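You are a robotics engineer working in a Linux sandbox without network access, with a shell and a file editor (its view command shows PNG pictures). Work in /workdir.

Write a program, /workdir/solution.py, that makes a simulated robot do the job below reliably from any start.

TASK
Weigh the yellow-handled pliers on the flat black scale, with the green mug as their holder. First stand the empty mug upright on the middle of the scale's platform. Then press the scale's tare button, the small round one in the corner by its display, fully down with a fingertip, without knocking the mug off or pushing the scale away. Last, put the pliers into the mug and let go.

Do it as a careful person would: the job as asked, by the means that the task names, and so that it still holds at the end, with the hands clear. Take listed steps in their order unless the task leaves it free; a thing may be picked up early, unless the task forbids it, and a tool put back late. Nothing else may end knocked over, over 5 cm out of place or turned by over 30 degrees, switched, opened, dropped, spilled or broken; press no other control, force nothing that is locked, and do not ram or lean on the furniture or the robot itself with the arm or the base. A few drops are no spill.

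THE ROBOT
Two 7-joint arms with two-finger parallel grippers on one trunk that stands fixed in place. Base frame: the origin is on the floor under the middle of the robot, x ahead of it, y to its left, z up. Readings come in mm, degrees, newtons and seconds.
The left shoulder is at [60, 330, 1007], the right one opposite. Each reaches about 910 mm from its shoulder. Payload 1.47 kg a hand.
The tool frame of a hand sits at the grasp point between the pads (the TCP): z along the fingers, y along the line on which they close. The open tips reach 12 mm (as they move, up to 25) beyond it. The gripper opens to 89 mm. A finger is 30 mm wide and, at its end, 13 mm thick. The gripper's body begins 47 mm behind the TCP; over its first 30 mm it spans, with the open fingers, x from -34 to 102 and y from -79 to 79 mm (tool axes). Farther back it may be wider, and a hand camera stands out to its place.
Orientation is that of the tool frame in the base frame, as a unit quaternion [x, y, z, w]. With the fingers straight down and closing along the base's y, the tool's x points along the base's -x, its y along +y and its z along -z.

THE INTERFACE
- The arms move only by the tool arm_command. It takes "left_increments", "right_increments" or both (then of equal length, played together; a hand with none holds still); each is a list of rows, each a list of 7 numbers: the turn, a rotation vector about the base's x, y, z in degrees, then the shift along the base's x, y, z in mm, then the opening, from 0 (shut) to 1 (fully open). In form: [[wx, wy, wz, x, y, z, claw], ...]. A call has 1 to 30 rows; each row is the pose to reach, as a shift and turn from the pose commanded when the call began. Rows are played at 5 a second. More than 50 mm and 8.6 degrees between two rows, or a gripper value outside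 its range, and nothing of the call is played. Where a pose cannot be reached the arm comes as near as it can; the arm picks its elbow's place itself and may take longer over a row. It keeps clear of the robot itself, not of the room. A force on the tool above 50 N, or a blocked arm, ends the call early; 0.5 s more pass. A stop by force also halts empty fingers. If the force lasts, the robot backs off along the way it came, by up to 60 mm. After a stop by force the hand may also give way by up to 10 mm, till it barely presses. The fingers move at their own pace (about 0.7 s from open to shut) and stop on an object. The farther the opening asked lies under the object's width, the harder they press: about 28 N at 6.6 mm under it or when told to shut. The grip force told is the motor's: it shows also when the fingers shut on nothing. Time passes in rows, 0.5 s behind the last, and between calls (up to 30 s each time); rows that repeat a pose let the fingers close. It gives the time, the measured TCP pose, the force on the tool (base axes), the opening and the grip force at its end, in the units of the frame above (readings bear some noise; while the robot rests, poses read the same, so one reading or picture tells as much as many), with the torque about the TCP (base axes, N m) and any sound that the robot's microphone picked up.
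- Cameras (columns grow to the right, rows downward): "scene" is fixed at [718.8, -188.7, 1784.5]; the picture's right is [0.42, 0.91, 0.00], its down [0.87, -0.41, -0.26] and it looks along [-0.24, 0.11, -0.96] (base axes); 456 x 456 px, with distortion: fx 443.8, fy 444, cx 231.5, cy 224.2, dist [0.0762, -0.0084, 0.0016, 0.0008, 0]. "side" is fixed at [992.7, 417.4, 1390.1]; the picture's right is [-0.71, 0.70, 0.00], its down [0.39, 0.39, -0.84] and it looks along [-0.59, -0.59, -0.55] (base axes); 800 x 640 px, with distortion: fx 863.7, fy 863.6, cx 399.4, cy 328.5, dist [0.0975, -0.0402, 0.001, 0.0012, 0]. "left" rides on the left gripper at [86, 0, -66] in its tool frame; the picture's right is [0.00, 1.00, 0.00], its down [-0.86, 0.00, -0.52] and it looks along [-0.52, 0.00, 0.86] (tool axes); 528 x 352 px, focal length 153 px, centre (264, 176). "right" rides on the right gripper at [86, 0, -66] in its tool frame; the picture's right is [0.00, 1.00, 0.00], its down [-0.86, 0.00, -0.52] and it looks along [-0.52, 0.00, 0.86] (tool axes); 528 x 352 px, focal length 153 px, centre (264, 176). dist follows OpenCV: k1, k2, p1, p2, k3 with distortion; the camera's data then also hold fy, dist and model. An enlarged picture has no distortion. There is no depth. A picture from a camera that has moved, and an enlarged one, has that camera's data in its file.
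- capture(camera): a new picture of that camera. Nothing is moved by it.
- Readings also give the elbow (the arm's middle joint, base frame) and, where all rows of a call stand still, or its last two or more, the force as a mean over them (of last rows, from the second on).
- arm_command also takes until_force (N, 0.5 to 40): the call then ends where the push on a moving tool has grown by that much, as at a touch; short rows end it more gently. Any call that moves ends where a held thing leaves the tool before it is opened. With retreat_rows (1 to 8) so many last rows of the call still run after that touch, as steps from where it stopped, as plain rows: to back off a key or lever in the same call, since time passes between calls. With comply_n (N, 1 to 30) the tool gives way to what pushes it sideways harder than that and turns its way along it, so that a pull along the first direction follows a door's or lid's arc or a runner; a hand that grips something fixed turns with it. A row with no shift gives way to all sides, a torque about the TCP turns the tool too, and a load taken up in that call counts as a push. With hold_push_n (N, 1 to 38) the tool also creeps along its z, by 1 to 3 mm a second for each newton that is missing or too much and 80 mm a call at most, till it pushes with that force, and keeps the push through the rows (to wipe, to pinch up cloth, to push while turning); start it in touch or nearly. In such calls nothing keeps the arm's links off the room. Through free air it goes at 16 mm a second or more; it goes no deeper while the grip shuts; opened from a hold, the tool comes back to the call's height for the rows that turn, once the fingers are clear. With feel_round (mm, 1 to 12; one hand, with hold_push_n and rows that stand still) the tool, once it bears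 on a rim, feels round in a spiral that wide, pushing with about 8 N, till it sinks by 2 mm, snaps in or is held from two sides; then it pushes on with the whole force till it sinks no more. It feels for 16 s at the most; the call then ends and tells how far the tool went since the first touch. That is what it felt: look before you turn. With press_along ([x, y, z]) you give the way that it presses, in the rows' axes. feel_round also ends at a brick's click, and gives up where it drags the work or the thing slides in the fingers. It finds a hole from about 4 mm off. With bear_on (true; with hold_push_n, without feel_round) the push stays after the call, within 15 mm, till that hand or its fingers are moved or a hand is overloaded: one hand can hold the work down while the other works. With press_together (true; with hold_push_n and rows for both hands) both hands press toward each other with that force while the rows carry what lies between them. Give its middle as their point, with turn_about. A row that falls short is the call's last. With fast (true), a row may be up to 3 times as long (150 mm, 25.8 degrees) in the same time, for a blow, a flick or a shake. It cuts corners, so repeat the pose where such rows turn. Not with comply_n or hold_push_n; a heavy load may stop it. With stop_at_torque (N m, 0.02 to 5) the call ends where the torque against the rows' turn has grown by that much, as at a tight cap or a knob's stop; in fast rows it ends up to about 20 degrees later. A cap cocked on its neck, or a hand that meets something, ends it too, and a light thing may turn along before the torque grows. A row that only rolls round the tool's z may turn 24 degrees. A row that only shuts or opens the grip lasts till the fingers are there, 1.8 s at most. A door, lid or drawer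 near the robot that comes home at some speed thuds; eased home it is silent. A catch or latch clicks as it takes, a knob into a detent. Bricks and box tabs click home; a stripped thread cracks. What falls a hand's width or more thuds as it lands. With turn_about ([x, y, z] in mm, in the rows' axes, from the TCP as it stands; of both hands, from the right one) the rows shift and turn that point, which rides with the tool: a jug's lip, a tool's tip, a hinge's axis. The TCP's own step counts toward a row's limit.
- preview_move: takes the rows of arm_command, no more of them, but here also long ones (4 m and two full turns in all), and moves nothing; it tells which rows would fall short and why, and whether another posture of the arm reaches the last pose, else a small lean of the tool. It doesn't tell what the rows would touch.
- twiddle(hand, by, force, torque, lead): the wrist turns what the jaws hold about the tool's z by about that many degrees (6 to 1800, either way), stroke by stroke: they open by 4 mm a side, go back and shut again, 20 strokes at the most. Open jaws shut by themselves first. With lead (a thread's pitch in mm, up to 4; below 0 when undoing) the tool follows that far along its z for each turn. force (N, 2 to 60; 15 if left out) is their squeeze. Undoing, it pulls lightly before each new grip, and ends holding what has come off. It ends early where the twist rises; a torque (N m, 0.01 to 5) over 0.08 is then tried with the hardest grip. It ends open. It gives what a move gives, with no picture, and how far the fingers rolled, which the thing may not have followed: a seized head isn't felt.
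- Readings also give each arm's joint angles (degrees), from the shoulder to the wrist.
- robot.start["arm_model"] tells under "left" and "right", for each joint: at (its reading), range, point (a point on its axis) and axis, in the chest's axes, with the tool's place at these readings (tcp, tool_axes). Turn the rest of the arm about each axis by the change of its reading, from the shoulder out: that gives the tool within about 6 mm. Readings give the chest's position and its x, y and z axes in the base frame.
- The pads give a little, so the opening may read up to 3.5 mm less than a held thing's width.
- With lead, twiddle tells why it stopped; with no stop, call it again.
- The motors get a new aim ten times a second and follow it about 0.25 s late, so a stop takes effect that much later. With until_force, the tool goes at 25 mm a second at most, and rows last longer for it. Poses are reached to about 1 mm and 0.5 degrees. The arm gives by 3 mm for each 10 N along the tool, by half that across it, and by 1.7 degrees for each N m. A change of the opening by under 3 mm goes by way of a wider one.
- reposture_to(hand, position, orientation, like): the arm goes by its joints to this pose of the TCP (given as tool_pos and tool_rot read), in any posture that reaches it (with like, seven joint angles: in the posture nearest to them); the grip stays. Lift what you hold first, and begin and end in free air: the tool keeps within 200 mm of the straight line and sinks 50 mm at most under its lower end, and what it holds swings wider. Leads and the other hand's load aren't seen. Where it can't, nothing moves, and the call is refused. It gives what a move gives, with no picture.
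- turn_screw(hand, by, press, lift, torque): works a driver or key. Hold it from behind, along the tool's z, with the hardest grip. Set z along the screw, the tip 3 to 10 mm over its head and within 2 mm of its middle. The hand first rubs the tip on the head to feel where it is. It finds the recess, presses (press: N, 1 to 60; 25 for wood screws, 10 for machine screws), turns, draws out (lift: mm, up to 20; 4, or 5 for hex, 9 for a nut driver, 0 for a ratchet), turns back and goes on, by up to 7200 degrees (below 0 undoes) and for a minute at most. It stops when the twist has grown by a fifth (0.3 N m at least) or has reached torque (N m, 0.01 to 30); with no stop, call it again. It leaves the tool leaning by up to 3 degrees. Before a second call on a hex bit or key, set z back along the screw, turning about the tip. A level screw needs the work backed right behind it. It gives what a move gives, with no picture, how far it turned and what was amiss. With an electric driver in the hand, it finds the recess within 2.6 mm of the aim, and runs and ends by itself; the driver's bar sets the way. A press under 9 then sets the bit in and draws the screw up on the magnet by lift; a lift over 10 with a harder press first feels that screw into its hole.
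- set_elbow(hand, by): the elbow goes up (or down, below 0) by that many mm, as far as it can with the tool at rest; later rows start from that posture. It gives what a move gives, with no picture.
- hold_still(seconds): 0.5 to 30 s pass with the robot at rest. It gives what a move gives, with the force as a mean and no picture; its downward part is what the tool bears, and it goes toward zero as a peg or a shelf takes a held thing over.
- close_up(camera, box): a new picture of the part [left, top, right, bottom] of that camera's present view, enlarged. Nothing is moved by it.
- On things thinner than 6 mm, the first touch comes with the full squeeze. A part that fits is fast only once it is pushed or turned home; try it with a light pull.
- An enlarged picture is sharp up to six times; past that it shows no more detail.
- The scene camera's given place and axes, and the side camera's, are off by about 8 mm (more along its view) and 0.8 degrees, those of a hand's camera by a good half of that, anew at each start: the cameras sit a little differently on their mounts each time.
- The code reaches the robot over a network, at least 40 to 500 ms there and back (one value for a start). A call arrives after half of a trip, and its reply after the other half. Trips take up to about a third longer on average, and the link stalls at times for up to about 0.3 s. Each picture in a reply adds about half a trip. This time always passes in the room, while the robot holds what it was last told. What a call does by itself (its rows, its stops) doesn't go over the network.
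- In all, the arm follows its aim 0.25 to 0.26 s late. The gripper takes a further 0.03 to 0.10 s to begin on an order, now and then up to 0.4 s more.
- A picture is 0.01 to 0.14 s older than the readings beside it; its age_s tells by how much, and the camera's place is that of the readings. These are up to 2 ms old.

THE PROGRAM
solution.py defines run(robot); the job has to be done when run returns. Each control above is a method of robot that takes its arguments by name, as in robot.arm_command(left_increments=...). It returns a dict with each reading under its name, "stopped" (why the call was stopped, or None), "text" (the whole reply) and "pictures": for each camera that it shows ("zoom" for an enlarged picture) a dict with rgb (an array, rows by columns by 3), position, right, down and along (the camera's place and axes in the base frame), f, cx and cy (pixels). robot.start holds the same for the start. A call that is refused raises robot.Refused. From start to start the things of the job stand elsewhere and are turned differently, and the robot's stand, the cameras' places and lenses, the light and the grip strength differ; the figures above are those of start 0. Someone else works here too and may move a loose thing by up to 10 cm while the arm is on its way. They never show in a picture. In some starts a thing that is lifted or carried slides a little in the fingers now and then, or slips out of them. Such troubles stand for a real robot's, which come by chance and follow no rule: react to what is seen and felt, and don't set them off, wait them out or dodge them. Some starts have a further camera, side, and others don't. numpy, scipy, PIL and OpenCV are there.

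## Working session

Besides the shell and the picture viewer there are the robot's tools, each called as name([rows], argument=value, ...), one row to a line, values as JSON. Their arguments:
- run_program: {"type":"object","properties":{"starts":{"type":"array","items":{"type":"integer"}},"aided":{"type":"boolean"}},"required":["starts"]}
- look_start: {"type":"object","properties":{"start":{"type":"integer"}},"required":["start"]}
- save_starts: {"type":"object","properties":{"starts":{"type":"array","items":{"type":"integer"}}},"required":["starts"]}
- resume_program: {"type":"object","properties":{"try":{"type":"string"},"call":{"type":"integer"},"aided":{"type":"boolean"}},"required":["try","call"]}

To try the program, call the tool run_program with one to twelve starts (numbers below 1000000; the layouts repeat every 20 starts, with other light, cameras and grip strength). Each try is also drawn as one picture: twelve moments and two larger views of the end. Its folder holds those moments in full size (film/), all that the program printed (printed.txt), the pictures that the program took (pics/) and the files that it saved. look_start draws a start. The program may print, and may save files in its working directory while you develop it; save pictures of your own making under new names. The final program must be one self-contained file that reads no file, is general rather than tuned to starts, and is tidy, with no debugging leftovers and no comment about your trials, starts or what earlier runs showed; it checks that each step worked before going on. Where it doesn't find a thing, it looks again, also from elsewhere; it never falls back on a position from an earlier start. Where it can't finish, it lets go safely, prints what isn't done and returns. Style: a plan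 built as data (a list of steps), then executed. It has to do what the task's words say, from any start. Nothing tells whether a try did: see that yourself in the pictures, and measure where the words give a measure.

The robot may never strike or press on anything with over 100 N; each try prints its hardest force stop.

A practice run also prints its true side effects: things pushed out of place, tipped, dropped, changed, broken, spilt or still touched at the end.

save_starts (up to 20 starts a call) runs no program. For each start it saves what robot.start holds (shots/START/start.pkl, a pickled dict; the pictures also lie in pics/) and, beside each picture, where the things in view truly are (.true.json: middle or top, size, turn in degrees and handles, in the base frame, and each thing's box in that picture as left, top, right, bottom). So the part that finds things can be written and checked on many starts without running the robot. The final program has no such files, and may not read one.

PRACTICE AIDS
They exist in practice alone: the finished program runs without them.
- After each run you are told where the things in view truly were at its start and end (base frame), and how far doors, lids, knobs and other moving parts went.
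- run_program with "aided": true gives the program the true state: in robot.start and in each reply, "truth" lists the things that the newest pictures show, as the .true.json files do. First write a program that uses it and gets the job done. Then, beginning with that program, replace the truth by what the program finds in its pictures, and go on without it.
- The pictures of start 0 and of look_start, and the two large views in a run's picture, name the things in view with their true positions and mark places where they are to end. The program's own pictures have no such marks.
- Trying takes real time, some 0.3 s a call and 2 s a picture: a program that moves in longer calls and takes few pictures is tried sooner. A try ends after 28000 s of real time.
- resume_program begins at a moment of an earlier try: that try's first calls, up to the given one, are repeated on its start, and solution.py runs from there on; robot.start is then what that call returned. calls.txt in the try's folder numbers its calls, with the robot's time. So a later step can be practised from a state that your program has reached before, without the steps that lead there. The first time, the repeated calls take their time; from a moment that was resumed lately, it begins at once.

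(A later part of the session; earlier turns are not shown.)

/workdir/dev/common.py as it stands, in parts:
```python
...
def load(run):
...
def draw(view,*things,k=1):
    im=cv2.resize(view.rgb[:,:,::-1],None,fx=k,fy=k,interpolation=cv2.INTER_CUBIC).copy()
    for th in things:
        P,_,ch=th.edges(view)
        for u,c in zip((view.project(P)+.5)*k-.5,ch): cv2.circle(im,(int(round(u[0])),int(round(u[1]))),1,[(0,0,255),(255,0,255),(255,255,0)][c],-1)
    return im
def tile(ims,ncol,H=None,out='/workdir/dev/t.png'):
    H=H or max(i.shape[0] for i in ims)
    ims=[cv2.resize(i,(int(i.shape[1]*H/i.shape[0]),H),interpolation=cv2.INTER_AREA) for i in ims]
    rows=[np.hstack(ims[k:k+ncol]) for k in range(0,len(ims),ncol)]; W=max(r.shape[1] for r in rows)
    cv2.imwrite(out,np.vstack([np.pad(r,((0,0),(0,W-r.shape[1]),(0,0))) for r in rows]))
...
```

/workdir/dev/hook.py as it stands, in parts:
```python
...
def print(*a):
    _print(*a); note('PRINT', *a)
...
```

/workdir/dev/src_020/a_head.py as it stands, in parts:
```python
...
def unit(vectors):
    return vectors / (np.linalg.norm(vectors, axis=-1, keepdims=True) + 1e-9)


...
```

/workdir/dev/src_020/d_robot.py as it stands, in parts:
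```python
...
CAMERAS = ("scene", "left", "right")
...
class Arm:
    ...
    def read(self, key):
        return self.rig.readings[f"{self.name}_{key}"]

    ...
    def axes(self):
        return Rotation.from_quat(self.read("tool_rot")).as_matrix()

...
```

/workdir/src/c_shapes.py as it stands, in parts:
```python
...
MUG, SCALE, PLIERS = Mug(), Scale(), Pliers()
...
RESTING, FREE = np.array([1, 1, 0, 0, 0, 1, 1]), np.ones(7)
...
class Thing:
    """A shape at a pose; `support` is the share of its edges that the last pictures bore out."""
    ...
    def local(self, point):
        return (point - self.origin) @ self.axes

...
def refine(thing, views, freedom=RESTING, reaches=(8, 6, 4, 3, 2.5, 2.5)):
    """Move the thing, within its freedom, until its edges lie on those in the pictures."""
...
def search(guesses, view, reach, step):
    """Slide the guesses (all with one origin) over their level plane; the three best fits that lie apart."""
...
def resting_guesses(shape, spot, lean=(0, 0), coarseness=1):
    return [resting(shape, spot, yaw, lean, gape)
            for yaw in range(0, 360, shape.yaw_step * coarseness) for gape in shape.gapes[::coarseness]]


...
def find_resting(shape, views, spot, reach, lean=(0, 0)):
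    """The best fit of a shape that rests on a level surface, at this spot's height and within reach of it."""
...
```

View /workdir/dev/t.png

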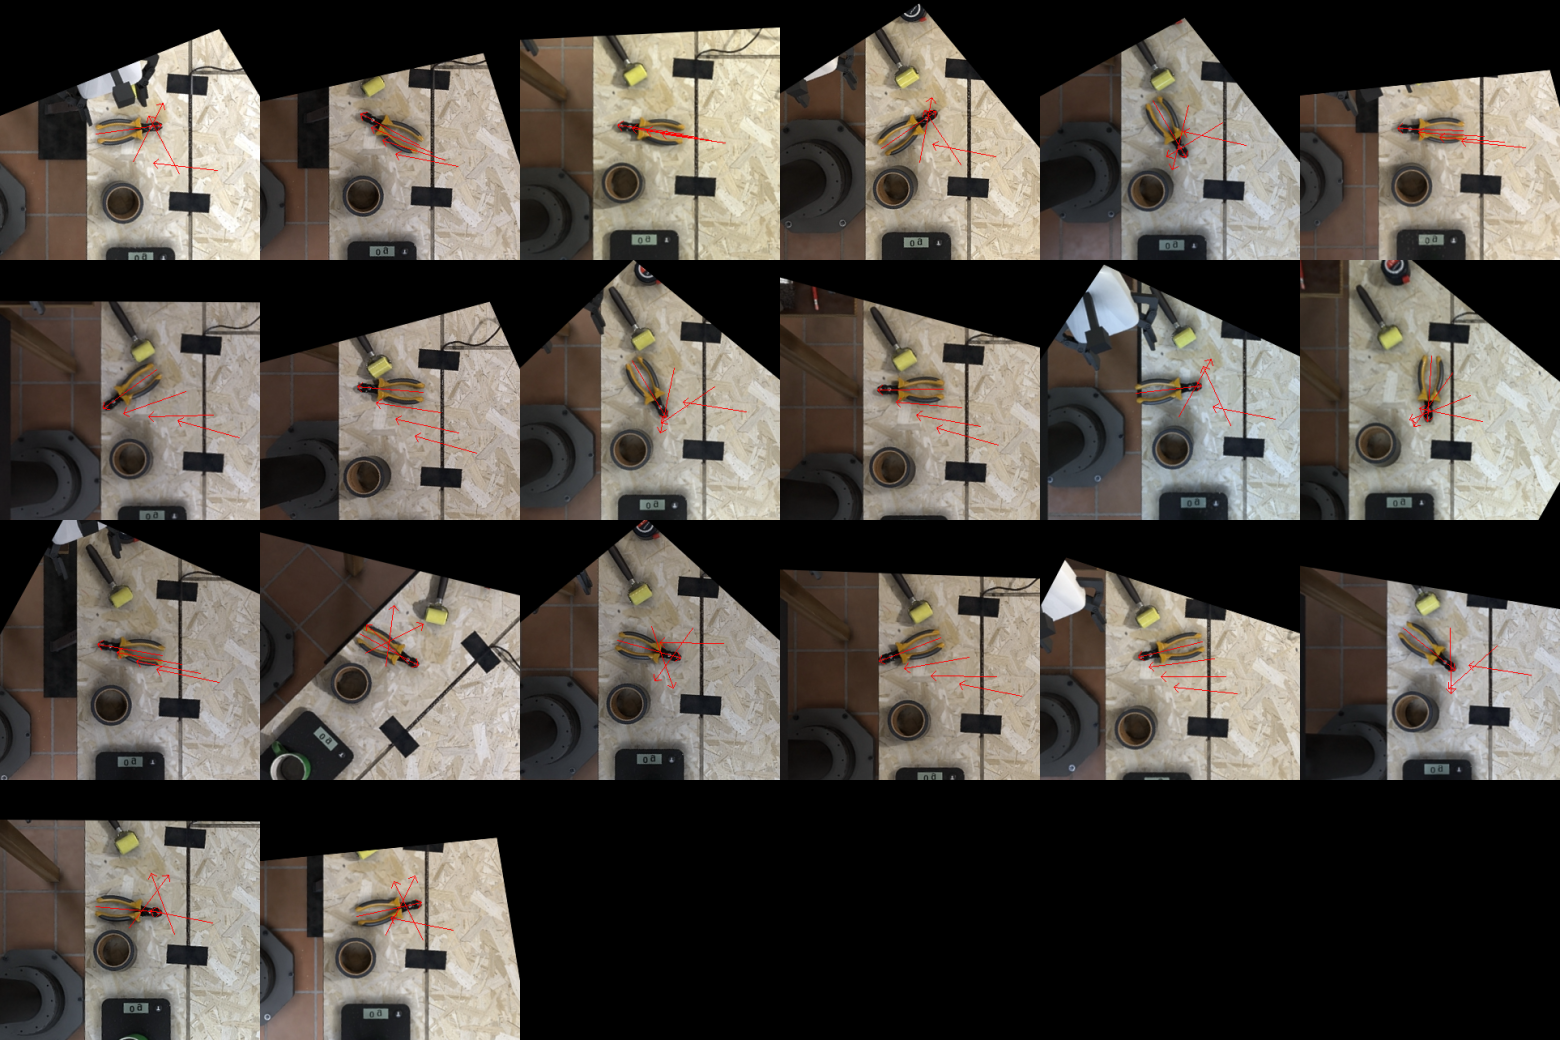

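resume_program(try="021_start2018", call=234, aided=true)

```text
start 2018: the program ran to its end; ended at 836 s after 147 calls; force stops 0; side effects: none; picture: runs/022_start2018/film.png
truly, at the start (base frame, mm): mug middle [825.0, -9.0, 847.0], turned 118.0 degrees; kitchen scale pan top [580.0, 118.0, 818.0], turned 0.0 degrees; kitchen scale tare button middle [635.0, 14.0, 819.0], slid to -0.0 (shut 0.0, open 2.0); pliers middle [563.0, -237.0, 808.0], turned -175.0 degrees; duct tape roll middle [532.0, -124.0, 825.0], turned -52.0 degrees; pliers handle middle [550.0, -214.0, 809.0], turned to 0.0 degrees (shut 0.0, open 28.0); kitchen scale middle [580.0, 100.0, 809.0], turned 0.0 degrees; roller wheel middle [558.0, -389.0, 816.0], turned to -0.2 degrees (shut 0.0, open 360.0)
truly, at the end (base frame, mm): mug middle [570.0, 130.0, 865.0], turned 120.0 degrees; kitchen scale pan top [580.0, 118.0, 818.0], turned 0.0 degrees; kitchen scale tare button middle [635.0, 14.0, 819.0], slid to -0.0 (shut 0.0, open 2.0); pliers middle [591.0, 111.0, 900.0], turned 37.0 degrees; roller wheel middle [558.0, -389.0, 816.0], turned to -0.2 degrees (shut 0.0, open 360.0); pliers handle middle [578.0, 134.0, 909.0], turned to 2.1 degrees (shut 0.0, open 28.0); seam roller middle [519.0, -451.0, 812.0], turned -122.0 degrees; tape release button middle [596.0, -532.0, 817.0], slid to -0.0 (shut 0.0, open 3.0); tape measure middle [573.0, -559.0, 817.0], turned -21.0 degrees; duct tape roll middle [531.0, -125.0, 825.0], turned -52.0 degrees; tape strip middle [699.0, -410.0, 800.0], turned -86.0 degrees; measuring tape middle [610.0, -601.0, 817.0], slid to 44.0 (shut 0.0, open 50.0); kitchen scale middle [580.0, 100.0, 809.0], turned 0.0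 degrees; pencil middle [325.0, -605.0, 804.0], turned -98.0 degrees; measuring tape middle [657.0, -619.0, 817.0], slid to 50.0 (shut 0.0, open 50.0); eraser middle [375.0, -680.0, 806.0], turned -65.0 degrees
truly, parts that move: kitchen scale tare button slides from 0 (shut) to 2 (open) mm: -0 at the start, -0 to 2 on the way, -0 at the end; pliers handle turns from 0 (shut) to 28 (open) degrees: 0 at the start, 0 to 9.9 on the way, 2.1 at the end; roller wheel turns from 0 (shut) to 360 (open) degrees: -0.2 at the start, -0.2 to -0.2 on the way, -0.2 at the end; tape release button slides from 0 (shut) to 3 (open) mm: -0 at the start, -0 to -0 on the way, -0 at the end; measuring tape slides from 0 (shut) to 50 (open) mm: 44 at the start, 44 to 50 on the way, 50 at the end
put the pliers into the mug: the right arm stopped: stopped in row 10 (right hand): the held thing left the tool; the commanded pose is now the measured one
Done.
t=826 pics=78 real=705
```

```bash
cd /workdir && grep -n -E "pliers|PRINT" runs/022_start2018/trace.txt | cut -c1-260 | sed -E "s/q \[[^]]*\] E \[[^]]*\] //" | head -70
```

```text
15:SEE 21 ['s', 'l', 'r'] pliers [ 648.2 -272.   824.8] yaw 164 tilt 89 gape 0 s 0.46  ERR [ -2.7 -12.4  18.3] a -2 ttilt 90 0,0:0.21/0 0,-40:0.20/37 0,-25:0.20/30 0,-12:0.19/14 0,12:0.30/25 0,25:0.17/30 0,40:0.22/46 -50,0:0.27/50 50,0:0.38/63 90,0:0.57/89
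16:   590.0 r flatten_pliers/grip [ 477.9 -371.3 1115.    69.4   51.9] F [0.3, 0.6, -0.3] gap 0.0 19.6  
17:   592.5 r flatten_pliers/swing [ 577.  -216.1 1033.7  164.1    0.1] F [-1.1, -0.3, 0.3] gap 0.0 19.6  
18:   594.2 r flatten_pliers/go [ 576.6 -215.6  928.7  164.     0.1] F [0.5, -0.8, 0.6] gap 0.0 19.2  
19:   597.6 r flatten_pliers/go [ 576.6 -215.9  868.2  164.     0.1] F [0.0, -0.2, -0.8] gap 0.0 19.1  
20:   601.0 r flatten_pliers [ 559.9 -271.9  868.1  164.     0.1] F [-0.5, -0.8, -0.1] gap 0.0 19.2  
21:   603.0 r flatten_pliers/clear_hand [ 561.7 -272.8  939.   164.     0.1] F [0.3, 0.2, 0.7] gap 0.0 19.0  
22:   604.7 r flatten_pliers/clear_hand [ 561.1 -273.3 1033.6  164.     0.1] F [-0.4, -0.2, -0.4] gap 0.0 19.8  
23:   606.5 r flatten_pliers/clear_hand/grip [ 561.1 -273.3 1033.3  164.     0.1] F [0.0, -0.7, 0.3] gap 88.7 0.1  
24:   609.0 r flatten_pliers/clear_hand/swing [ 477.7 -370.9 1113.3   69.2   52.2] F [0.6, -0.3, -0.2] gap 88.7 0.1  
25:SEE 27 ['s', 'l', 'r'] pliers [ 636.2 -312.1  807.3] yaw 165 tilt 0 gape 1 s 0.79  ERR [ -4.6 -16.7  -1.2] a 0 ttilt 180 0,0:0.79/0 0,-40:0.39/40 0,-25:0.48/20 0,-12:0.55/11 0,12:0.79/2 0,25:0.49/19 0,40:0.43/29 -50,0:0.35/47 50,0:0.78/5 90,0:0.26/89
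26:   636.2 r pick_pliers/straddle_pliers/grip [ 477.8 -370.6 1113.5   69.3   52.1] F [-0.1, -0.6, 0.1] gap 76.6 0.0  
27:   638.6 r pick_pliers/straddle_pliers/approach/swing [ 554.  -290.3 1033.3  164.9    0.2] F [-0.1, 1.1, -0.3] gap 76.6 0.2  
28:   640.3 r pick_pliers/straddle_pliers/approach/go [ 553.6 -290.7  932.6  164.9    0.2] F [-0.4, -0.3, -0.2] gap 76.6 0.0  
29:SEE 33 ['r'] pliers [ 636.8 -311.6  807.3] yaw 165 tilt 0 gape 0 s 0.88  ERR [ -4.  -16.1  -1.2] a 0 ttilt 180
30:   644.1 r pick_pliers/straddle_pliers/approach/go [ 555.4 -289.4  887.2  164.9    0.2] F [0.3, 0.2, 0.0] gap 76.6 0.0  
31:SEE 34 ['r'] pliers [ 637.1 -311.8  807.3] yaw 166 tilt 0 gape 0 s 0.81  ERR [ -3.7 -16.3  -1.2] a 1 ttilt 180
32:   647.5 r pick_pliers/straddle_pliers/approach/go [ 554.8 -290.4  850.6  164.9    0.1] F [-0.3, 0.1, 0.6] gap 76.6 0.0  
33:SEE 35 ['r'] pliers [ 636.4 -311.2  807.3] yaw 166 tilt 0 gape 1 s 0.72  ERR [ -4.4 -15.8  -1.2] a 1 ttilt 180
34:   650.6 r pick_pliers/straddle_pliers/approach/go [ 554.9 -290.1  823.3  164.9    0.2] F [0.3, -0.4, -0.8] gap 76.6 0.1  
35:SEE 36 ['r'] pliers [ 637.1 -311.9  807.3] yaw 165 tilt 0 gape 1 s 0.69  ERR [ -3.7 -16.4  -1.2] a 0 ttilt 180
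36:   653.2 r pick_pliers/lift/grip [ 555.1 -290.   823.6  165.4    0.1] F [0.3, 0.4, -0.2] gap 57.8 28.3  
37:   656.0 r pick_pliers/lift/go [ 554.7 -289.2  887.4  165.4    0. ] F [-0.3, 0.8, 0.5] gap 29.6 0.0 stopped in row 10 (right hand): the held thing left the tool; the commanded pose is now the measure
38:PRINT put the pliers into the mug: the right arm stopped: stopped in row 10 (right hand): the held thing left the tool; the commanded pose is now the measured one
46:SEE 46 ['s', 'l', 'r'] pliers [ 634.9 -315.6  807.3] yaw 161 tilt 0 gape 1 s 0.77  ERR [ -5.5 -16.5  -1.2] a -0 ttilt 180 0,0:0.78/0 0,-40:0.37/38 0,-25:0.46/23 0,-12:0.55/10 0,12:0.77/2 0,25:0.48/17 0,40:0.43/31 -50,0:0.36/47 50,0:0.77/5 90,0:0.25/95
47:   706.7 r ready_pliers/straddle_pliers/grip [ 477.7 -371.4 1114.1   69.3   52.1] F [0.5, -0.4, -0.2] gap 67.7 0.0  
48:   709.0 r ready_pliers/straddle_pliers/approach/swing [ 614.4 -308.4 1033.8  161.    -0. ] F [-0.3, -0.3, 0.5] gap 67.7 0.0  
49:   710.8 r ready_pliers/straddle_pliers/approach/go [ 613.2 -307.2  932.5  160.9   -0. ] F [-0.8, -0.4, -0.6] gap 67.7 0.1  
50:SEE 52 ['r'] pliers [ 635.6 -315.3  807.3] yaw 161 tilt 0 gape 0 s 0.94  ERR [ -4.7 -16.2  -1.2] a 0 ttilt 180
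51:   714.6 r ready_pliers/straddle_pliers/approach/go [ 613.9 -308.2  888.7  160.9   -0. ] F [-0.1, -0.3, 0.1] gap 67.7 0.0  
52:SEE 53 ['r'] pliers [ 635.4 -315.2  807.3] yaw 161 tilt 0 gape 0 s 0.91  ERR [ -4.9 -16.2  -1.2] a 0 ttilt 180
53:   718.3 r ready_pliers/straddle_pliers/approach/go [ 614.5 -307.2  851.3  160.9   -0. ] F [-1.1, -0.6, -1.0] gap 67.7 0.1  
54:SEE 54 ['r'] pliers [ 635.9 -315.4  807.3] yaw 161 tilt 0 gape 1 s 0.85  ERR [ -4.5 -16.3  -1.2] a 0 ttilt 180
55:   721.4 r ready_pliers/straddle_pliers/approach/go [ 615.  -308.3  823.8  160.9   -0. ] F [-0.2, 0.4, 1.2] gap 67.7 0.0  
56:SEE 55 ['r'] pliers [ 635.5 -315.4  807.3] yaw 161 tilt 0 gape 1 s 0.75  ERR [ -4.9 -16.4  -1.2] a 0 ttilt 180
57:   724.6 r ready_pliers/grip [ 615.1 -308.2  824.   160.9   -0. ] F [0.2, 0.4, 0.6] gap 55.6 27.7  
59:   727.5 r ready_pliers [ 615.1 -308.2  824.   160.9   -0. ] F [-0.3, 0.8, -0.6] gap 55.6 27.8  
60:   728.9 r ready_pliers/grip [ 615.1 -308.2  824.   160.9   -0. ] F [-0.1, 0.1, -0.2] gap 67.2 0.0  
61:   730.9 r ready_pliers/clear_hand [ 615.1 -308.1  894.9  160.9   -0.1] F [-0.2, 0.5, -0.4] gap 67.2 0.1  
62:   732.9 r ready_pliers/clear_hand [ 613.9 -308.1 1037.1  160.9   -0.1] F [-0.7, 0.0, -0.4] gap 67.2 0.0  
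63:   734.3 r ready_pliers/clear_hand/grip [ 614.3 -308.1 1036.6  160.9   -0. ] F [-0.3, -0.1, 0.6] gap 88.8 0.0  
64:   736.6 r ready_pliers/clear_hand/swing [ 477.8 -370.9 1114.1   69.2   52.2] F [-0.2, -0.3, 0.6] gap 88.8 0.0  
65:SEE 56 ['s', 'l', 'r'] pliers [ 634.9 -314.5  807.3] yaw 161 tilt 0 gape 1 s 0.77  ERR [ -5.5 -16.5  -1.2] a 0 ttilt 180 0,0:0.77/0 0,-40:0.37/38 0,-25:0.46/20 0,-12:0.54/12 0,12:0.77/2 0,25:0.49/18 0,40:0.41/33 -50,0:0.36/47 50,0:0.77/4 90,0:0.26/93
66:   765.0 r pick_pliers/straddle_pliers/grip [ 477.9 -370.9 1114.2   69.4   52.1] F [-0.3, -0.3, 0.2] gap 76.0 0.2  
67:   767.5 r pick_pliers/straddle_pliers/approach/swing [ 565.7 -291.  1033.4  161.4    0.2] F [0.5, 0.1, 0.3] gap 76.0 0.0  
68:   769.3 r pick_pliers/straddle_pliers/approach/go [ 564.9 -291.9  931.7  161.4    0.2] F [0.6, -0.1, -0.4] gap 76.0 0.0  
69:SEE 62 ['r'] pliers [ 636.  -314.4  807.3] yaw 162 tilt 0 gape 0 s 0.90  ERR [ -4.4 -16.3  -1.2] a 1 ttilt 180
70:   773.4 r pick_pliers/straddle_pliers/approach/go [ 567.2 -291.1  888.   161.4    0.2] F [0.7, -0.2, 0.2] gap 76.0 0.0  
71:SEE 63 ['r'] pliers [ 635.4 -314.5  807.3] yaw 162 tilt 0 gape 0 s 0.87  ERR [ -5.  -16.4  -1.2] a 1 ttilt 180
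72:   777.1 r pick_pliers/straddle_pliers/approach/go [ 566.1 -291.2  849.6  161.4    0.2] F [-0.9, 1.0, 0.1] gap 76.0 0.1  
73:SEE 64 ['r'] pliers [ 636.1 -314.7  807.3] yaw 162 tilt 0 gape 1 s 0.76  ERR [ -4.2 -16.6  -1.2] a 1 ttilt 180
74:   780.5 r pick_pliers/straddle_pliers/approach/go [ 567.6 -291.3  821.1  161.4    0.2] F [0.6, -1.0, 0.3] gap 76.0 0.1  
75:SEE 65 ['r'] pliers [ 636.8 -314.8  807.3] yaw 162 tilt 0 gape 1 s 0.71  ERR [ -3.6 -16.7  -1.2] a 1 ttilt 180
76:   783.0 r pick_pliers/lift/grip [ 567.7 -290.9  821.8  161.4    0.2] F [-0.3, 1.3, 1.1] gap 57.9 28.2  
77:   786.0 r pick_pliers/lift/go [ 567.9 -290.7  898.   161.4    0.2] F [-0.6, -0.6, -2.5] gap 57.9 28.3  
79:   794.1 r carry_pliers/go [ 712.7 -207.5  896.8   10.8   15.3] F [-0.1, 0.2, -1.3] gap 57.9 28.2  
80:   797.4 r carry_pliers/go [ 711.6 -206.7 1048.5   10.5   78.4] F [0.5, 1.0, -2.2] gap 57.9 27.7  
82:SEAT 66 pliers [ 712.3 -205.6  973.4] yaw 9 tilt 80 gape 0 s 0.63  ERR [37.7 23.6 22.9] a 1 ttilt 98 shift [-0.1 -0.5  1.8] turn [0.4 2.1 0.5]
83:   801.2 r carry_pliers/go [ 712.9 -206.9 1049.1   10.5   78.4] F [-0.3, -0.3, -2.3] gap 57.9 27.6  
84:   805.8 r carry_pliers/go [ 575.3  111.5 1047.7   40.7   76. ] F [0.4, -0.3, -1.0] gap 57.9 27.3  
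86:SEAT 68 pliers [578.1 114.4 973.4] yaw 43 tilt 82 gape 0 s 0.57  ERR [23.1 42.7 22.9] a 4 ttilt 100 shift [1.7 0.5 5.8] turn [-2.3  3.7 -0.4]
88:   811.7 r lower_pliers/go [ 574.7  110.7 1047.6   40.6   72.5] F [-0.2, 0.2, -1.0] gap 57.9 27.8  
89:   818.1 r lower_pliers [576.  112.1 933.6  40.6  72.6] F [0.4, 0.1, 0.1] gap 57.9 28.4 stopped in row 28 (right hand): the force on the tool changed by as much as was asked; the commanded 
90:   819.7 r lower_pliers/let_go/grip [576.  112.1 933.6  40.6  72.6] F [-0.2, 1.0, 0.3] gap 88.8 0.1  
100:PRINT Done.
```

resume_program(try="021_start2018", call=265, aided=true)

```text
start 2018: the program ran to its end; ended at 723 s after 77 calls; force stops 0; side effects: none; picture: runs/023_start2018/film.png
truly, at the start (base frame, mm): mug middle [825.0, -9.0, 847.0], turned 118.0 degrees; kitchen scale pan top [580.0, 118.0, 818.0], turned 0.0 degrees; kitchen scale tare button middle [635.0, 14.0, 819.0], slid to -0.0 (shut 0.0, open 2.0); pliers middle [563.0, -237.0, 808.0], turned -175.0 degrees; duct tape roll middle [532.0, -124.0, 825.0], turned -52.0 degrees; pliers handle middle [550.0, -214.0, 809.0], turned to 0.0 degrees (shut 0.0, open 28.0); kitchen scale middle [580.0, 100.0, 809.0], turned 0.0 degrees; roller wheel middle [558.0, -389.0, 816.0], turned to -0.2 degrees (shut 0.0, open 360.0)
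truly, at the end (base frame, mm): mug middle [570.0, 130.0, 865.0], turned 120.0 degrees; kitchen scale pan top [580.0, 118.0, 818.0], turned 0.0 degrees; kitchen scale tare button middle [635.0, 14.0, 819.0], slid to -0.0 (shut 0.0, open 2.0); pliers middle [578.0, 126.0, 900.0], turned 48.0 degrees; roller wheel middle [558.0, -389.0, 816.0], turned to -0.2 degrees (shut 0.0, open 360.0); seam roller middle [519.0, -451.0, 812.0], turned -122.0 degrees; pliers handle middle [600.0, 110.0, 909.0], turned to 2.7 degrees (shut 0.0, open 28.0); tape measure middle [573.0, -559.0, 817.0], turned -21.0 degrees; duct tape roll middle [531.0, -125.0, 825.0], turned -52.0 degrees; tape strip middle [699.0, -410.0, 800.0], turned -86.0 degrees; kitchen scale middle [580.0, 100.0, 809.0], turned 0.0 degrees; pencil middle [325.0, -605.0, 804.0], turned -98.0 degrees; measuring tape middle [657.0, -619.0, 817.0], slid to 50.0 (shut 0.0, open 50.0); eraser middle [375.0, -680.0, 806.0], turned -65.0 degrees
truly, parts that move: kitchen scale tare button slides from 0 (shut) to 2 (open) mm: -0 at the start, -0 to -0 on the way, -0 at the end; pliers handle turns from 0 (shut) to 28 (open) degrees: 0 at the start, 0 to 2.7 on the way, 2.7 at the end; roller wheel turns from 0 (shut) to 360 (open) degrees: -0.2 at the start, -0.2 to -0.2 on the way, -0.2 at the end; tape release button slides from 0 (shut) to 3 (open) mm: -0 at the start, -0 to -0 on the way, -0 at the end; measuring tape slides from 0 (shut) to 50 (open) mm: 44 at the start, 44 to 50 on the way, 50 at the end
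Done.
t=714 pics=43 real=362
```

```bash
cd /workdir && grep -n -E "SEE.*pliers|PRINT|flatten" runs/023_start2018/trace.txt | cut -c1-260 | sed -E "s/q \[[^]]*\] E \[[^]]*\] //" | head -30; sed -n '228,240p;260,270p' runs/021_start2018/calls.txt | cut -c1-160
```

```text
15:SEE 21 ['s', 'l', 'r'] pliers [ 646.8 -284.8  807.8] yaw 131 tilt 0 gape 1 s 0.79  ERR [-0.7 -0.1 -0.7] a 0 ttilt 0 0,0:0.79/0 0,-40:0.35/37 0,-25:0.49/18 0,-12:0.80/2 0,12:0.81/2 0,25:0.52/18 0,40:0.41/33 -50,0:0.43/44 50,0:0.46/27 90,0:0.22/91
19:SEE 27 ['r'] pliers [ 647.9 -284.7  807.8] yaw 131 tilt 0 gape 0 s 0.88  ERR [ 0.4 -0.  -0.7] a 0 ttilt 0
21:SEE 28 ['r'] pliers [ 648.1 -285.1  807.8] yaw 131 tilt 0 gape 1 s 0.86  ERR [ 0.7 -0.4 -0.7] a 0 ttilt 0
23:SEE 29 ['r'] pliers [ 647.8 -284.9  807.8] yaw 131 tilt 0 gape 1 s 0.82  ERR [ 0.3 -0.3 -0.7] a 0 ttilt 0
25:SEE 30 ['r'] pliers [ 647.6 -284.6  807.8] yaw 131 tilt 0 gape 1 s 0.74  ERR [ 0.1  0.1 -0.7] a 0 ttilt 0
50:PRINT Done.
228 502.1 s arm_command
229 503.9 s hold_still
230 507.6 s arm_command
231 509.2 s arm_command
232 511.2 s arm_command
233 512.7 s arm_command
234 514.8 s reposture_to
235 515.1 s close_up
236 515.5 s close_up
237 515.9 s close_up
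238 525.0 s close_up
239 525.4 s close_up
240 525.8 s close_up
260 571.2 s arm_command
261 572.8 s arm_command
262 574.9 s arm_command
263 576.9 s arm_command
264 578.2 s arm_command
265 580.6 s reposture_to
266 580.9 s close_up
267 581.3 s close_up
268 581.7 s close_up
269 601.3 s close_up
270 602.2 s close_up
```

```bash
cd /workdir && grep -n -E "SEE|PRINT" runs/021_start2018/trace.txt | cut -c1-200 | sed -n '38,75p'
```

```text
121:SEE 91 ['r'] pliers [ 619.3 -212.3  807.9] yaw -174 tilt 0 gape 2 s 0.91
123:SEE 92 ['r'] pliers [ 620.3 -212.6  807.9] yaw -174 tilt 0 gape 3 s 0.86
125:SEE 93 ['r'] pliers [ 619.5 -212.1  807.9] yaw -174 tilt 0 gape 3 s 0.80
127:SEE 94 ['r'] pliers [ 619.7 -212.1  807.9] yaw -174 tilt 0 gape 3 s 0.77
136:SEE 95 ['s', 'l', 'r'] pliers [ 645.7 -254.   807.9] yaw -174 tilt 0 gape 1 s 0.75 0:0.75/0 -40:0.43/36 -25:0.48/28 -12:0.55/9 12:0.77/3 25:0.51/14 40:0.30/38
140:SEE 98 ['r'] pliers [ 646.9 -253.9  807.9] yaw -173 tilt 0 gape 1 s 0.86
142:SEE 99 ['r'] pliers [ 647.3 -254.   807.9] yaw -173 tilt 0 gape 1 s 0.79
144:SEE 100 ['r'] pliers [ 645.1 -253.9  807.9] yaw -173 tilt 0 gape 1 s 0.68
146:SEE 101 ['r'] pliers [ 645.  -253.6  807.9] yaw -173 tilt 0 gape 1 s 0.69
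149:PRINT put the pliers into the mug: the hand doesn't hold the pliers
154:SEE 102 ['s', 'l', 'r'] scale [578.6 100.  817.4] yaw 0 tilt 0 gape 0 s 0.78
155:SEE 102 ['s', 'l', 'r'] mug [578.5 115.7 912.4] yaw 120 tilt 0 gape 0 s 0.61 0:0.30/0 0:0.62/0 14:0.57/1 26:0.58/1
157:SEE 111 ['s', 'l', 'r'] pliers [ 647.  -249.7  807.9] yaw 177 tilt 0 gape 1 s 0.73 0:0.73/0 -40:0.39/33 -25:0.48/23 -12:0.51/12 12:0.75/4 25:0.49/13 40:0.44/32
161:SEE 114 ['r'] pliers [ 648.5 -249.   807.9] yaw 177 tilt 0 gape 0 s 0.83
163:SEE 115 ['r'] pliers [ 648.4 -248.8  807.9] yaw 177 tilt 0 gape 1 s 0.79
165:SEE 116 ['r'] pliers [ 646.8 -248.6  807.9] yaw 177 tilt 0 gape 1 s 0.74
167:SEE 117 ['r'] pliers [ 646.4 -248.7  807.9] yaw 177 tilt 0 gape 1 s 0.64
172:PRINT put the pliers into the mug: the right arm stopped: stopped in row 15 (right hand): the held thing left the tool; the commanded pose is now the measured one
177:SEE 118 ['s', 'l', 'r'] scale [578.6 100.  817.4] yaw 0 tilt 0 gape 0 s 0.78
178:SEE 118 ['s', 'l', 'r'] mug [578.4 115.7 912.4] yaw 120 tilt 0 gape 0 s 0.62 0:0.31/0 0:0.61/0 14:0.57/1 26:0.57/1
180:SEE 127 ['s', 'l', 'r'] pliers [ 631.1 -247.8  817.5] yaw 116 tilt 30 gape 13 s 0.65 0:0.32/0 -40:0.35/39 -25:0.52/25 -12:0.75/30 12:0.76/30 25:0.57/28 40:0.34/35
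184:SEE 131 ['r'] pliers [ 631.  -248.   817.5] yaw 116 tilt 30 gape 12 s 0.78
186:SEE 132 ['r'] pliers [ 631.5 -248.   817.5] yaw 116 tilt 30 gape 13 s 0.73
188:SEE 133 ['r'] pliers [ 631.6 -248.2  817.5] yaw 116 tilt 30 gape 12 s 0.72
190:SEE 134 ['r'] pliers [ 632.  -244.8  817.5] yaw 110 tilt 30 gape 25 s 0.71
199:SEE 135 ['s', 'l', 'r'] NONE pliers 0:0.15/0 -40:0.16/43 -25:0.17/23 -12:0.19/11 12:0.20/18 25:0.15/22 40:0.19/49
200:SEE 141 ['s', 'l', 'r'] NONE pliers 0:0.20/0 -40:0.18/45 -25:0.17/18 -12:0.19/10 12:0.20/15 25:0.17/30 40:0.15/41
201:SEE 144 ['s', 'l', 'r'] NONE pliers 0:0.20/0 -40:0.17/43 -25:0.18/26 -12:0.16/11 12:0.21/16 25:0.17/36 40:0.16/40
202:SEE 147 ['s', 'l', 'r'] NONE pliers 0:0.21/0 -40:0.18/40 -25:0.18/25 -12:0.16/8 12:0.20/16 25:0.20/34 40:0.19/47
203:SEE 150 ['s', 'l', 'r'] NONE pliers 0:0.11/0 0:0.10/0 -40:0.10/33 -25:0.11/15 -12:0.11/7 12:0.11/17 25:0.14/33 40:0.12/50
205:SEE 156 ['s', 'l', 'r'] NONE pliers 0:0.19/0 -40:0.13/42 -25:0.17/31 -12:0.21/26 12:0.18/42 25:0.20/38 40:0.12/47
206:SEE 159 ['s', 'l', 'r'] NONE pliers 0:0.18/0 -40:0.19/34 -25:0.17/30 -12:0.21/26 12:0.17/14 25:0.19/36 40:0.14/55
207:SEE 162 ['s', 'l', 'r'] NONE pliers 0:0.12/0 -40:0.16/41 -25:0.15/34 -12:0.14/10 12:0.15/17 25:0.15/28 40:0.16/43
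208:SEE 165 ['s', 'l', 'r'] NONE pliers 0:0.12/0 0:0.11/0 -40:0.10/41 -25:0.09/21 -12:0.14/12 12:0.11/17 25:0.11/25 40:0.11/36
210:SEE 171 ['s', 'l', 'r'] NONE pliers 0:0.15/0 -40:0.12/41 -25:0.15/26 -12:0.14/14 12:0.16/14 25:0.15/16 40:0.15/35
211:SEE 174 ['s', 'l', 'r'] NONE pliers 0:0.19/0 -40:0.15/43 -25:0.17/29 -12:0.16/15 12:0.18/8 25:0.17/35 40:0.15/38
212:SEE 177 ['s', 'l', 'r'] NONE pliers 0:0.19/0 -40:0.17/38 -25:0.18/23 -12:0.18/13 12:0.20/20 25:0.15/24 40:0.15/36
213:SEE 180 ['s', 'l', 'r'] NONE pliers 0:0.20/0 -40:0.18/42 -25:0.17/20 -12:0.18/12 12:0.21/15 25:0.17/38 40:0.18/41
```

```bash
cd /workdir && cat > dev/edge.py <<'E'
exec(open('/workdir/dev/common.py').read())
L=load('021_start2018')
V=[l['view'] for l in L[135:138]]
for lean in [(0,0)]+PLIERS.leans:
    f=find_resting(PLIERS,V,np.r_[632,-245,L[-1]['bench']],45,lean); print(lean,f.origin,'%.0f %.0f s %.2f'%(f.yaw,f.tilt,f.support))
c=np.r_[610,-20,L[-1]['bench']]
for k in (138,153,168):
  for lean in [(0,0),(90,0)]:
    g=resting_guesses(PLIERS,c,lean,coarseness=2); t=time.time()
    places=sorted([p for l in L[k:k+3] for p in search(g,l['view'],480,5)],key=lambda p:-p.support)
    print(k,lean,[(tuple(p.origin[:2].astype(int)),int(p.yaw),round(float(p.support),2)) for p in places[:5]],'%.1f'%(time.time()-t))
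tile([draw(v) for v in V]+[draw(l['view']) for l in L[138:141]],3,350)
E
python3 dev/edge.py 2>&1 | sed 's/np.int64//g'
```

```text
(0, 0) [ 643.1 -252.4  807.9] 105 0 s 0.19
(0, -40) [ 617.5 -227.3  822.9] 119 44 s 0.18
(0, -25) [ 639.1 -268.2  827.2] 120 19 s 0.17
(0, -12) [ 618.9 -252.   814.4] 115 15 s 0.14
(0, 12) [ 631.6 -270.2  833.2] 120 21 s 0.20
(0, 25) [ 633.4 -270.6  863. ] 124 33 s 0.17
(0, 40) [ 601.9 -275.6  895.7] 80 48 s 0.19
(-50, 0) [ 634.4 -268.7  826.6] 115 56 s 0.27
(50, 0) [ 632.6 -270.5  820.3] 117 60 s 0.33
(90, 0) [ 637.3 -269.4  832.7] 114 92 s 0.37
138 (0, 0) [(((610), (-245)), 130, 0.45), (((630), (-275)), 130, 0.42), (((645), (-265)), 109, 0.41), (((420), (165)), 89, 0.38), (((625), (440)), 80, 0.37)] 1.3
138 (90, 0) [(((635), (-275)), 109, 0.48), (((630), (-270)), 109, 0.43), (((565), (-125)), -59, 0.42), (((580), (-130)), -69, 0.38), (((640), (-265)), 119, 0.35)] 1.3
153 (0, 0) [(((630), (-275)), 130, 0.42), (((645), (-265)), 109, 0.42), (((585), (-190)), 130, 0.36), (((625), (445)), 80, 0.36), (((605), (-160)), 150, 0.35)] 1.4
153 (90, 0) [(((635), (-275)), 109, 0.48), (((630), (-270)), 109, 0.43), (((565), (-125)), -59, 0.42), (((580), (-130)), -69, 0.38), (((585), (280)), 89, 0.33)] 1.1
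168 (0, 0) [(((630), (-275)), 130, 0.41), (((645), (-265)), 109, 0.41), (((640), (-305)), 119, 0.41), (((680), (460)), -100, 0.39), (((665), (330)), 89, 0.39)] 1.1
168 (90, 0) [(((635), (-275)), 109, 0.48), (((630), (-270)), 109, 0.43), (((645), (-280)), 119, 0.42), (((565), (-125)), -59, 0.42), (((580), (-130)), -69, 0.38)] 1.1
```

View /workdir/dev/t.png

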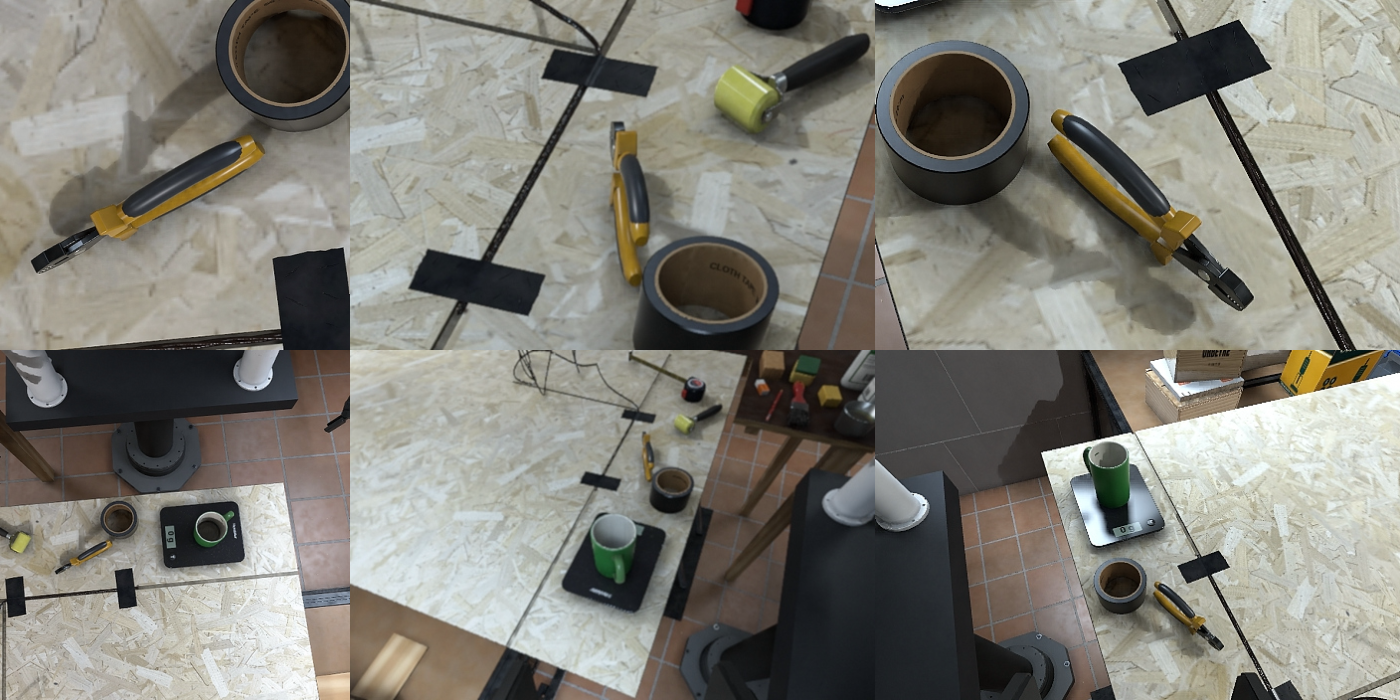

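```bash
cd /workdir && cat > dev/edge2.py <<'E'
exec(open('/workdir/dev/common.py').read())
from multiprocessing import Pool
L=load('021_start2018'); B=L[-1]['bench']
def job(k):
    V=[l['view'] for l in L[k:k+3]]
    if [v.camera for v in V]!=list(CAMERAS) or 'sight/look_at' not in L[k]['tag']: return
    v=V[0]; ray=v.axes@np.r_[(v.size/2-v.middle)/v.focal,1]; c=v.eye+ray*(B+8-v.eye[2])/ray[2]
    out=[]
    for lean in [(0,0),(0,-25),(0,25),(-50,0),(50,0),(90,0)]:
        f=find_resting(PLIERS,V,np.r_[c[:2],B],90,lean); out.append('%.2f(%d,%d,%d)'%(f.support,*f.origin[:2],f.tilt))
    return k,c[:2].astype(int),' '.join(out)
with Pool(os.cpu_count()) as p:
    for r in p.map(job,range(135,300,3)):
        if r: print(*r)
E
nproc; timeout 550 python3 dev/edge2.py
```

```text
2
135 [ 593 -204] 0.15(627,-272,0) 0.18(631,-265,26) 0.17(634,-263,30) 0.27(634,-268,54) 0.32(632,-270,60) 0.40(634,-268,92)
141 [ 556 -206] 0.15(627,-272,0) 0.22(529,-204,21) 0.16(631,-257,29) 0.27(557,-114,59) 0.29(635,-272,61) 0.39(635,-267,85)
144 [ 578 -237] 0.15(646,-264,0) 0.22(528,-204,22) 0.16(634,-263,30) 0.27(634,-268,55) 0.30(628,-262,60) 0.39(637,-267,92)
147 [ 610 -223] 0.16(627,-271,0) 0.20(531,-205,21) 0.17(630,-257,34) 0.26(634,-268,56) 0.32(632,-270,60) 0.36(636,-272,89)
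150 [397 231] 0.11(421,157,0) 0.13(431,195,36) 0.13(431,164,32) 0.13(439,194,53) 0.13(371,227,46) 0.11(427,291,90)
156 [ 578 -237] 0.14(646,-264,0) 0.18(634,-269,14) 0.13(627,-272,16) 0.25(634,-268,55) 0.25(629,-269,56) 0.35(636,-268,89)
159 [ 610 -223] 0.13(645,-263,0) 0.16(638,-267,21) 0.15(592,-147,29) 0.24(634,-268,55) 0.25(629,-269,56) 0.35(636,-268,89)
162 [ 542 -131] 0.12(555,-117,0) 0.16(588,-148,30) 0.15(554,-169,24) 0.21(550,-108,63) 0.19(563,-127,55) 0.30(570,-113,87)
165 [610 369] 0.12(628,319,0) 0.09(639,457,13) 0.16(596,452,32) 0.19(591,441,68) 0.16(658,351,61) 0.14(595,344,101)
171 [654 358] 0.14(667,341,0) 0.16(660,313,25) 0.15(654,324,18) 0.19(679,434,55) 0.19(635,367,63) 0.18(630,371,90)
174 [ 578 -237] 0.16(626,-272,0) 0.18(635,-268,15) 0.16(628,-231,21) 0.29(639,-267,62) 0.35(632,-270,60) 0.40(638,-267,94)
177 [ 610 -223] 0.16(645,-264,0) 0.20(630,-267,26) 0.16(620,-236,19) 0.28(639,-266,61) 0.32(631,-270,60) 0.41(637,-267,94)
180 [ 597 -263] 0.19(642,-252,0) 0.18(634,-268,15) 0.18(625,-248,18) 0.29(639,-267,62) 0.33(631,-269,60) 0.38(636,-269,89)
186 [ 556 -206] 0.15(627,-271,0) 0.21(529,-205,21) 0.15(476,-162,29) 0.26(634,-268,56) 0.29(635,-273,61) 0.38(635,-266,85)
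189 [ 578 -237] 0.15(627,-272,0) 0.20(527,-204,22) 0.16(634,-263,31) 0.27(634,-268,55) 0.30(629,-265,60) 0.37(637,-267,89)
192 [ 610 -223] 0.15(627,-271,0) 0.20(531,-205,21) 0.18(632,-258,31) 0.25(634,-268,56) 0.33(632,-270,60) 0.36(638,-266,91)
195 [397 231] 0.11(421,157,0) 0.14(431,192,36) 0.13(431,164,32) 0.13(439,194,54) 0.13(371,227,46) 0.19(450,258,87)
201 [ 556 -206] 0.15(633,-286,0) 0.23(531,-206,22) 0.17(550,-126,30) 0.24(571,-126,64) 0.30(637,-273,66) 0.43(635,-270,89)
204 [ 578 -237] 0.15(628,-274,0) 0.20(529,-205,22) 0.18(633,-253,37) 0.25(636,-271,55) 0.27(632,-271,63) 0.43(633,-268,89)
207 [ 543 -181] 0.16(593,-192,0) 0.24(526,-207,22) 0.20(551,-124,31) 0.28(563,-129,73) 0.27(631,-258,63) 0.42(634,-269,89)
210 [397 231] 0.09(421,158,0) 0.10(424,175,20) 0.09(432,190,15) 0.11(438,311,56) 0.12(424,170,55) 0.11(418,194,83)
216 [ 404 -249] 0.11(431,-261,0) 0.15(483,-191,24) 0.14(464,-271,27) 0.14(445,-308,43) 0.17(445,-275,69) 0.18(450,-304,78)
219 [ 556 -206] 0.18(585,-176,0) 0.21(530,-204,22) 0.23(585,-168,20) 0.27(635,-270,55) 0.31(636,-268,67) 0.37(637,-271,94)
222 [ 277 -355] 0.11(220,-413,0) 0.11(366,-333,18) 0.12(349,-311,24) 0.12(374,-324,47) 0.12(244,-436,52) 0.14(199,-410,96)
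225 [ 578 -237] 0.13(626,-272,0) 0.22(588,-178,21) 0.18(632,-256,43) 0.27(634,-267,56) 0.28(631,-270,63) 0.37(635,-265,94)
231 [ 556 -206] 0.16(627,-272,0) 0.22(529,-205,22) 0.15(639,-279,28) 0.27(569,-127,58) 0.30(635,-273,60) 0.38(635,-267,85)
234 [ 578 -237] 0.16(627,-272,0) 0.21(528,-204,22) 0.17(634,-263,31) 0.23(635,-270,57) 0.29(627,-260,60) 0.37(637,-272,89)
237 [ 610 -223] 0.16(627,-272,0) 0.20(531,-205,21) 0.17(631,-258,31) 0.26(634,-268,56) 0.32(632,-270,60) 0.38(636,-267,93)
240 [397 231] 0.11(421,157,0) 0.11(438,178,32) 0.15(431,161,32) 0.13(440,194,53) 0.13(372,228,45) 0.14(424,226,92)
243 [560 109] 0.09(551,47,0) 0.10(648,100,17) 0.10(573,49,32) 0.14(502,33,62) 0.14(544,27,50) 0.19(495,163,89)
252 [ 556 -206] 0.16(627,-272,0) 0.22(529,-204,22) 0.15(639,-279,28) 0.26(568,-127,57) 0.30(634,-271,61) 0.37(637,-266,92)
255 [ 578 -237] 0.15(627,-272,0) 0.21(529,-205,22) 0.16(634,-263,30) 0.26(634,-268,54) 0.29(629,-262,60) 0.38(636,-268,85)
258 [ 610 -223] 0.16(627,-272,0) 0.20(531,-204,21) 0.16(631,-261,29) 0.26(634,-269,56) 0.31(632,-270,61) 0.37(637,-267,93)
261 [397 231] 0.11(421,157,0) 0.13(432,191,36) 0.13(431,165,33) 0.12(440,194,53) 0.13(371,233,44) 0.13(424,224,92)
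267 [ 578 -237] 0.13(627,-271,0) 0.17(634,-268,12) 0.12(626,-273,24) 0.25(634,-268,54) 0.23(628,-270,56) 0.34(637,-269,89)
270 [ 610 -223] 0.14(627,-272,0) 0.16(621,-253,31) 0.13(592,-147,29) 0.26(637,-254,73) 0.23(630,-270,56) 0.35(636,-268,89)
273 [ 542 -131] 0.12(555,-116,0) 0.16(589,-149,31) 0.18(550,-181,33) 0.21(550,-108,63) 0.19(564,-127,55) 0.29(562,-109,92)
276 [611 368] 0.13(631,326,0) 0.09(669,420,21) 0.16(594,441,39) 0.19(591,434,67) 0.17(652,350,62) 0.14(701,348,79)
282 [ 597 -263] 0.16(627,-272,0) 0.18(630,-269,22) 0.17(625,-246,18) 0.30(639,-267,62) 0.34(632,-270,60) 0.37(636,-269,89)
285 [652 359] 0.14(661,321,0) 0.16(656,302,25) 0.15(654,345,21) 0.22(676,442,53) 0.20(635,367,62) 0.16(630,327,89)
288 [ 578 -237] 0.15(627,-273,0) 0.19(635,-268,16) 0.18(590,-147,26) 0.28(639,-267,62) 0.36(632,-270,60) 0.40(637,-268,94)
291 [ 610 -223] 0.17(627,-272,0) 0.18(630,-270,21) 0.16(593,-148,25) 0.29(639,-267,63) 0.34(632,-269,60) 0.40(638,-268,93)
297 [ 556 -206] 0.20(643,-252,0) 0.22(530,-205,22) 0.15(637,-269,31) 0.25(634,-268,56) 0.30(634,-272,61) 0.38(636,-267,85)
```

```bash
cd /workdir && cat > dev/edge3.py <<'E'
exec(open('/workdir/dev/common.py').read())
L=load('021_start2018'); B=L[-1]['bench']
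V=[l['view'] for l in L[135:138]]
f=find_resting(PLIERS,V,np.r_[632,-245,B],45,(90,0)); print(f.origin,f.support,f.gape,f.axes)
for v in V: print(unit(f.local(v.eye))*100, refine(f,[v],0*FREE).support)
ims=[draw(v,f,k=2) for v in V]
L=load('022_start2018'); V=[l['view'] for l in L[21:24]]
f=Thing(PLIERS,*L[21]['fits'][-1][1:]); print(f.origin,f.support,f.gape,f.axes)
for v in V: print(unit(f.local(v.eye))*100, refine(f,[v],0*FREE).support)
ims+=[draw(v,f,k=2) for v in V]
tile(ims,3,450)
E
python3 dev/edge3.py
```

```text
[ 637.3 -269.4  832.7] 0.37287764747833474 3.5697760180226266 [[-0.4  0.   0.9]
 [ 0.9  0.   0.4]
 [-0.   1.  -0. ]]
[18.3 97.1 15.7] 0.4498703249823051
[83.7 53.  13.3] 0.3287092113494204
[ -2.7  89.6 -44.3] 0.3411448322644881
[ 648.2 -272.   824.8] 0.46329164139239953 0.2553084227965836 [[-1.   0.   0.3]
 [ 0.3 -0.   1. ]
 [ 0.   1.   0. ]]
[ 2.8 95.5 29.5] 0.3831314170751503
[45.6 49.8 73.7] 0.7788899077130992
[ 34.3  89.1 -29.9] 0.5047243918155832
```

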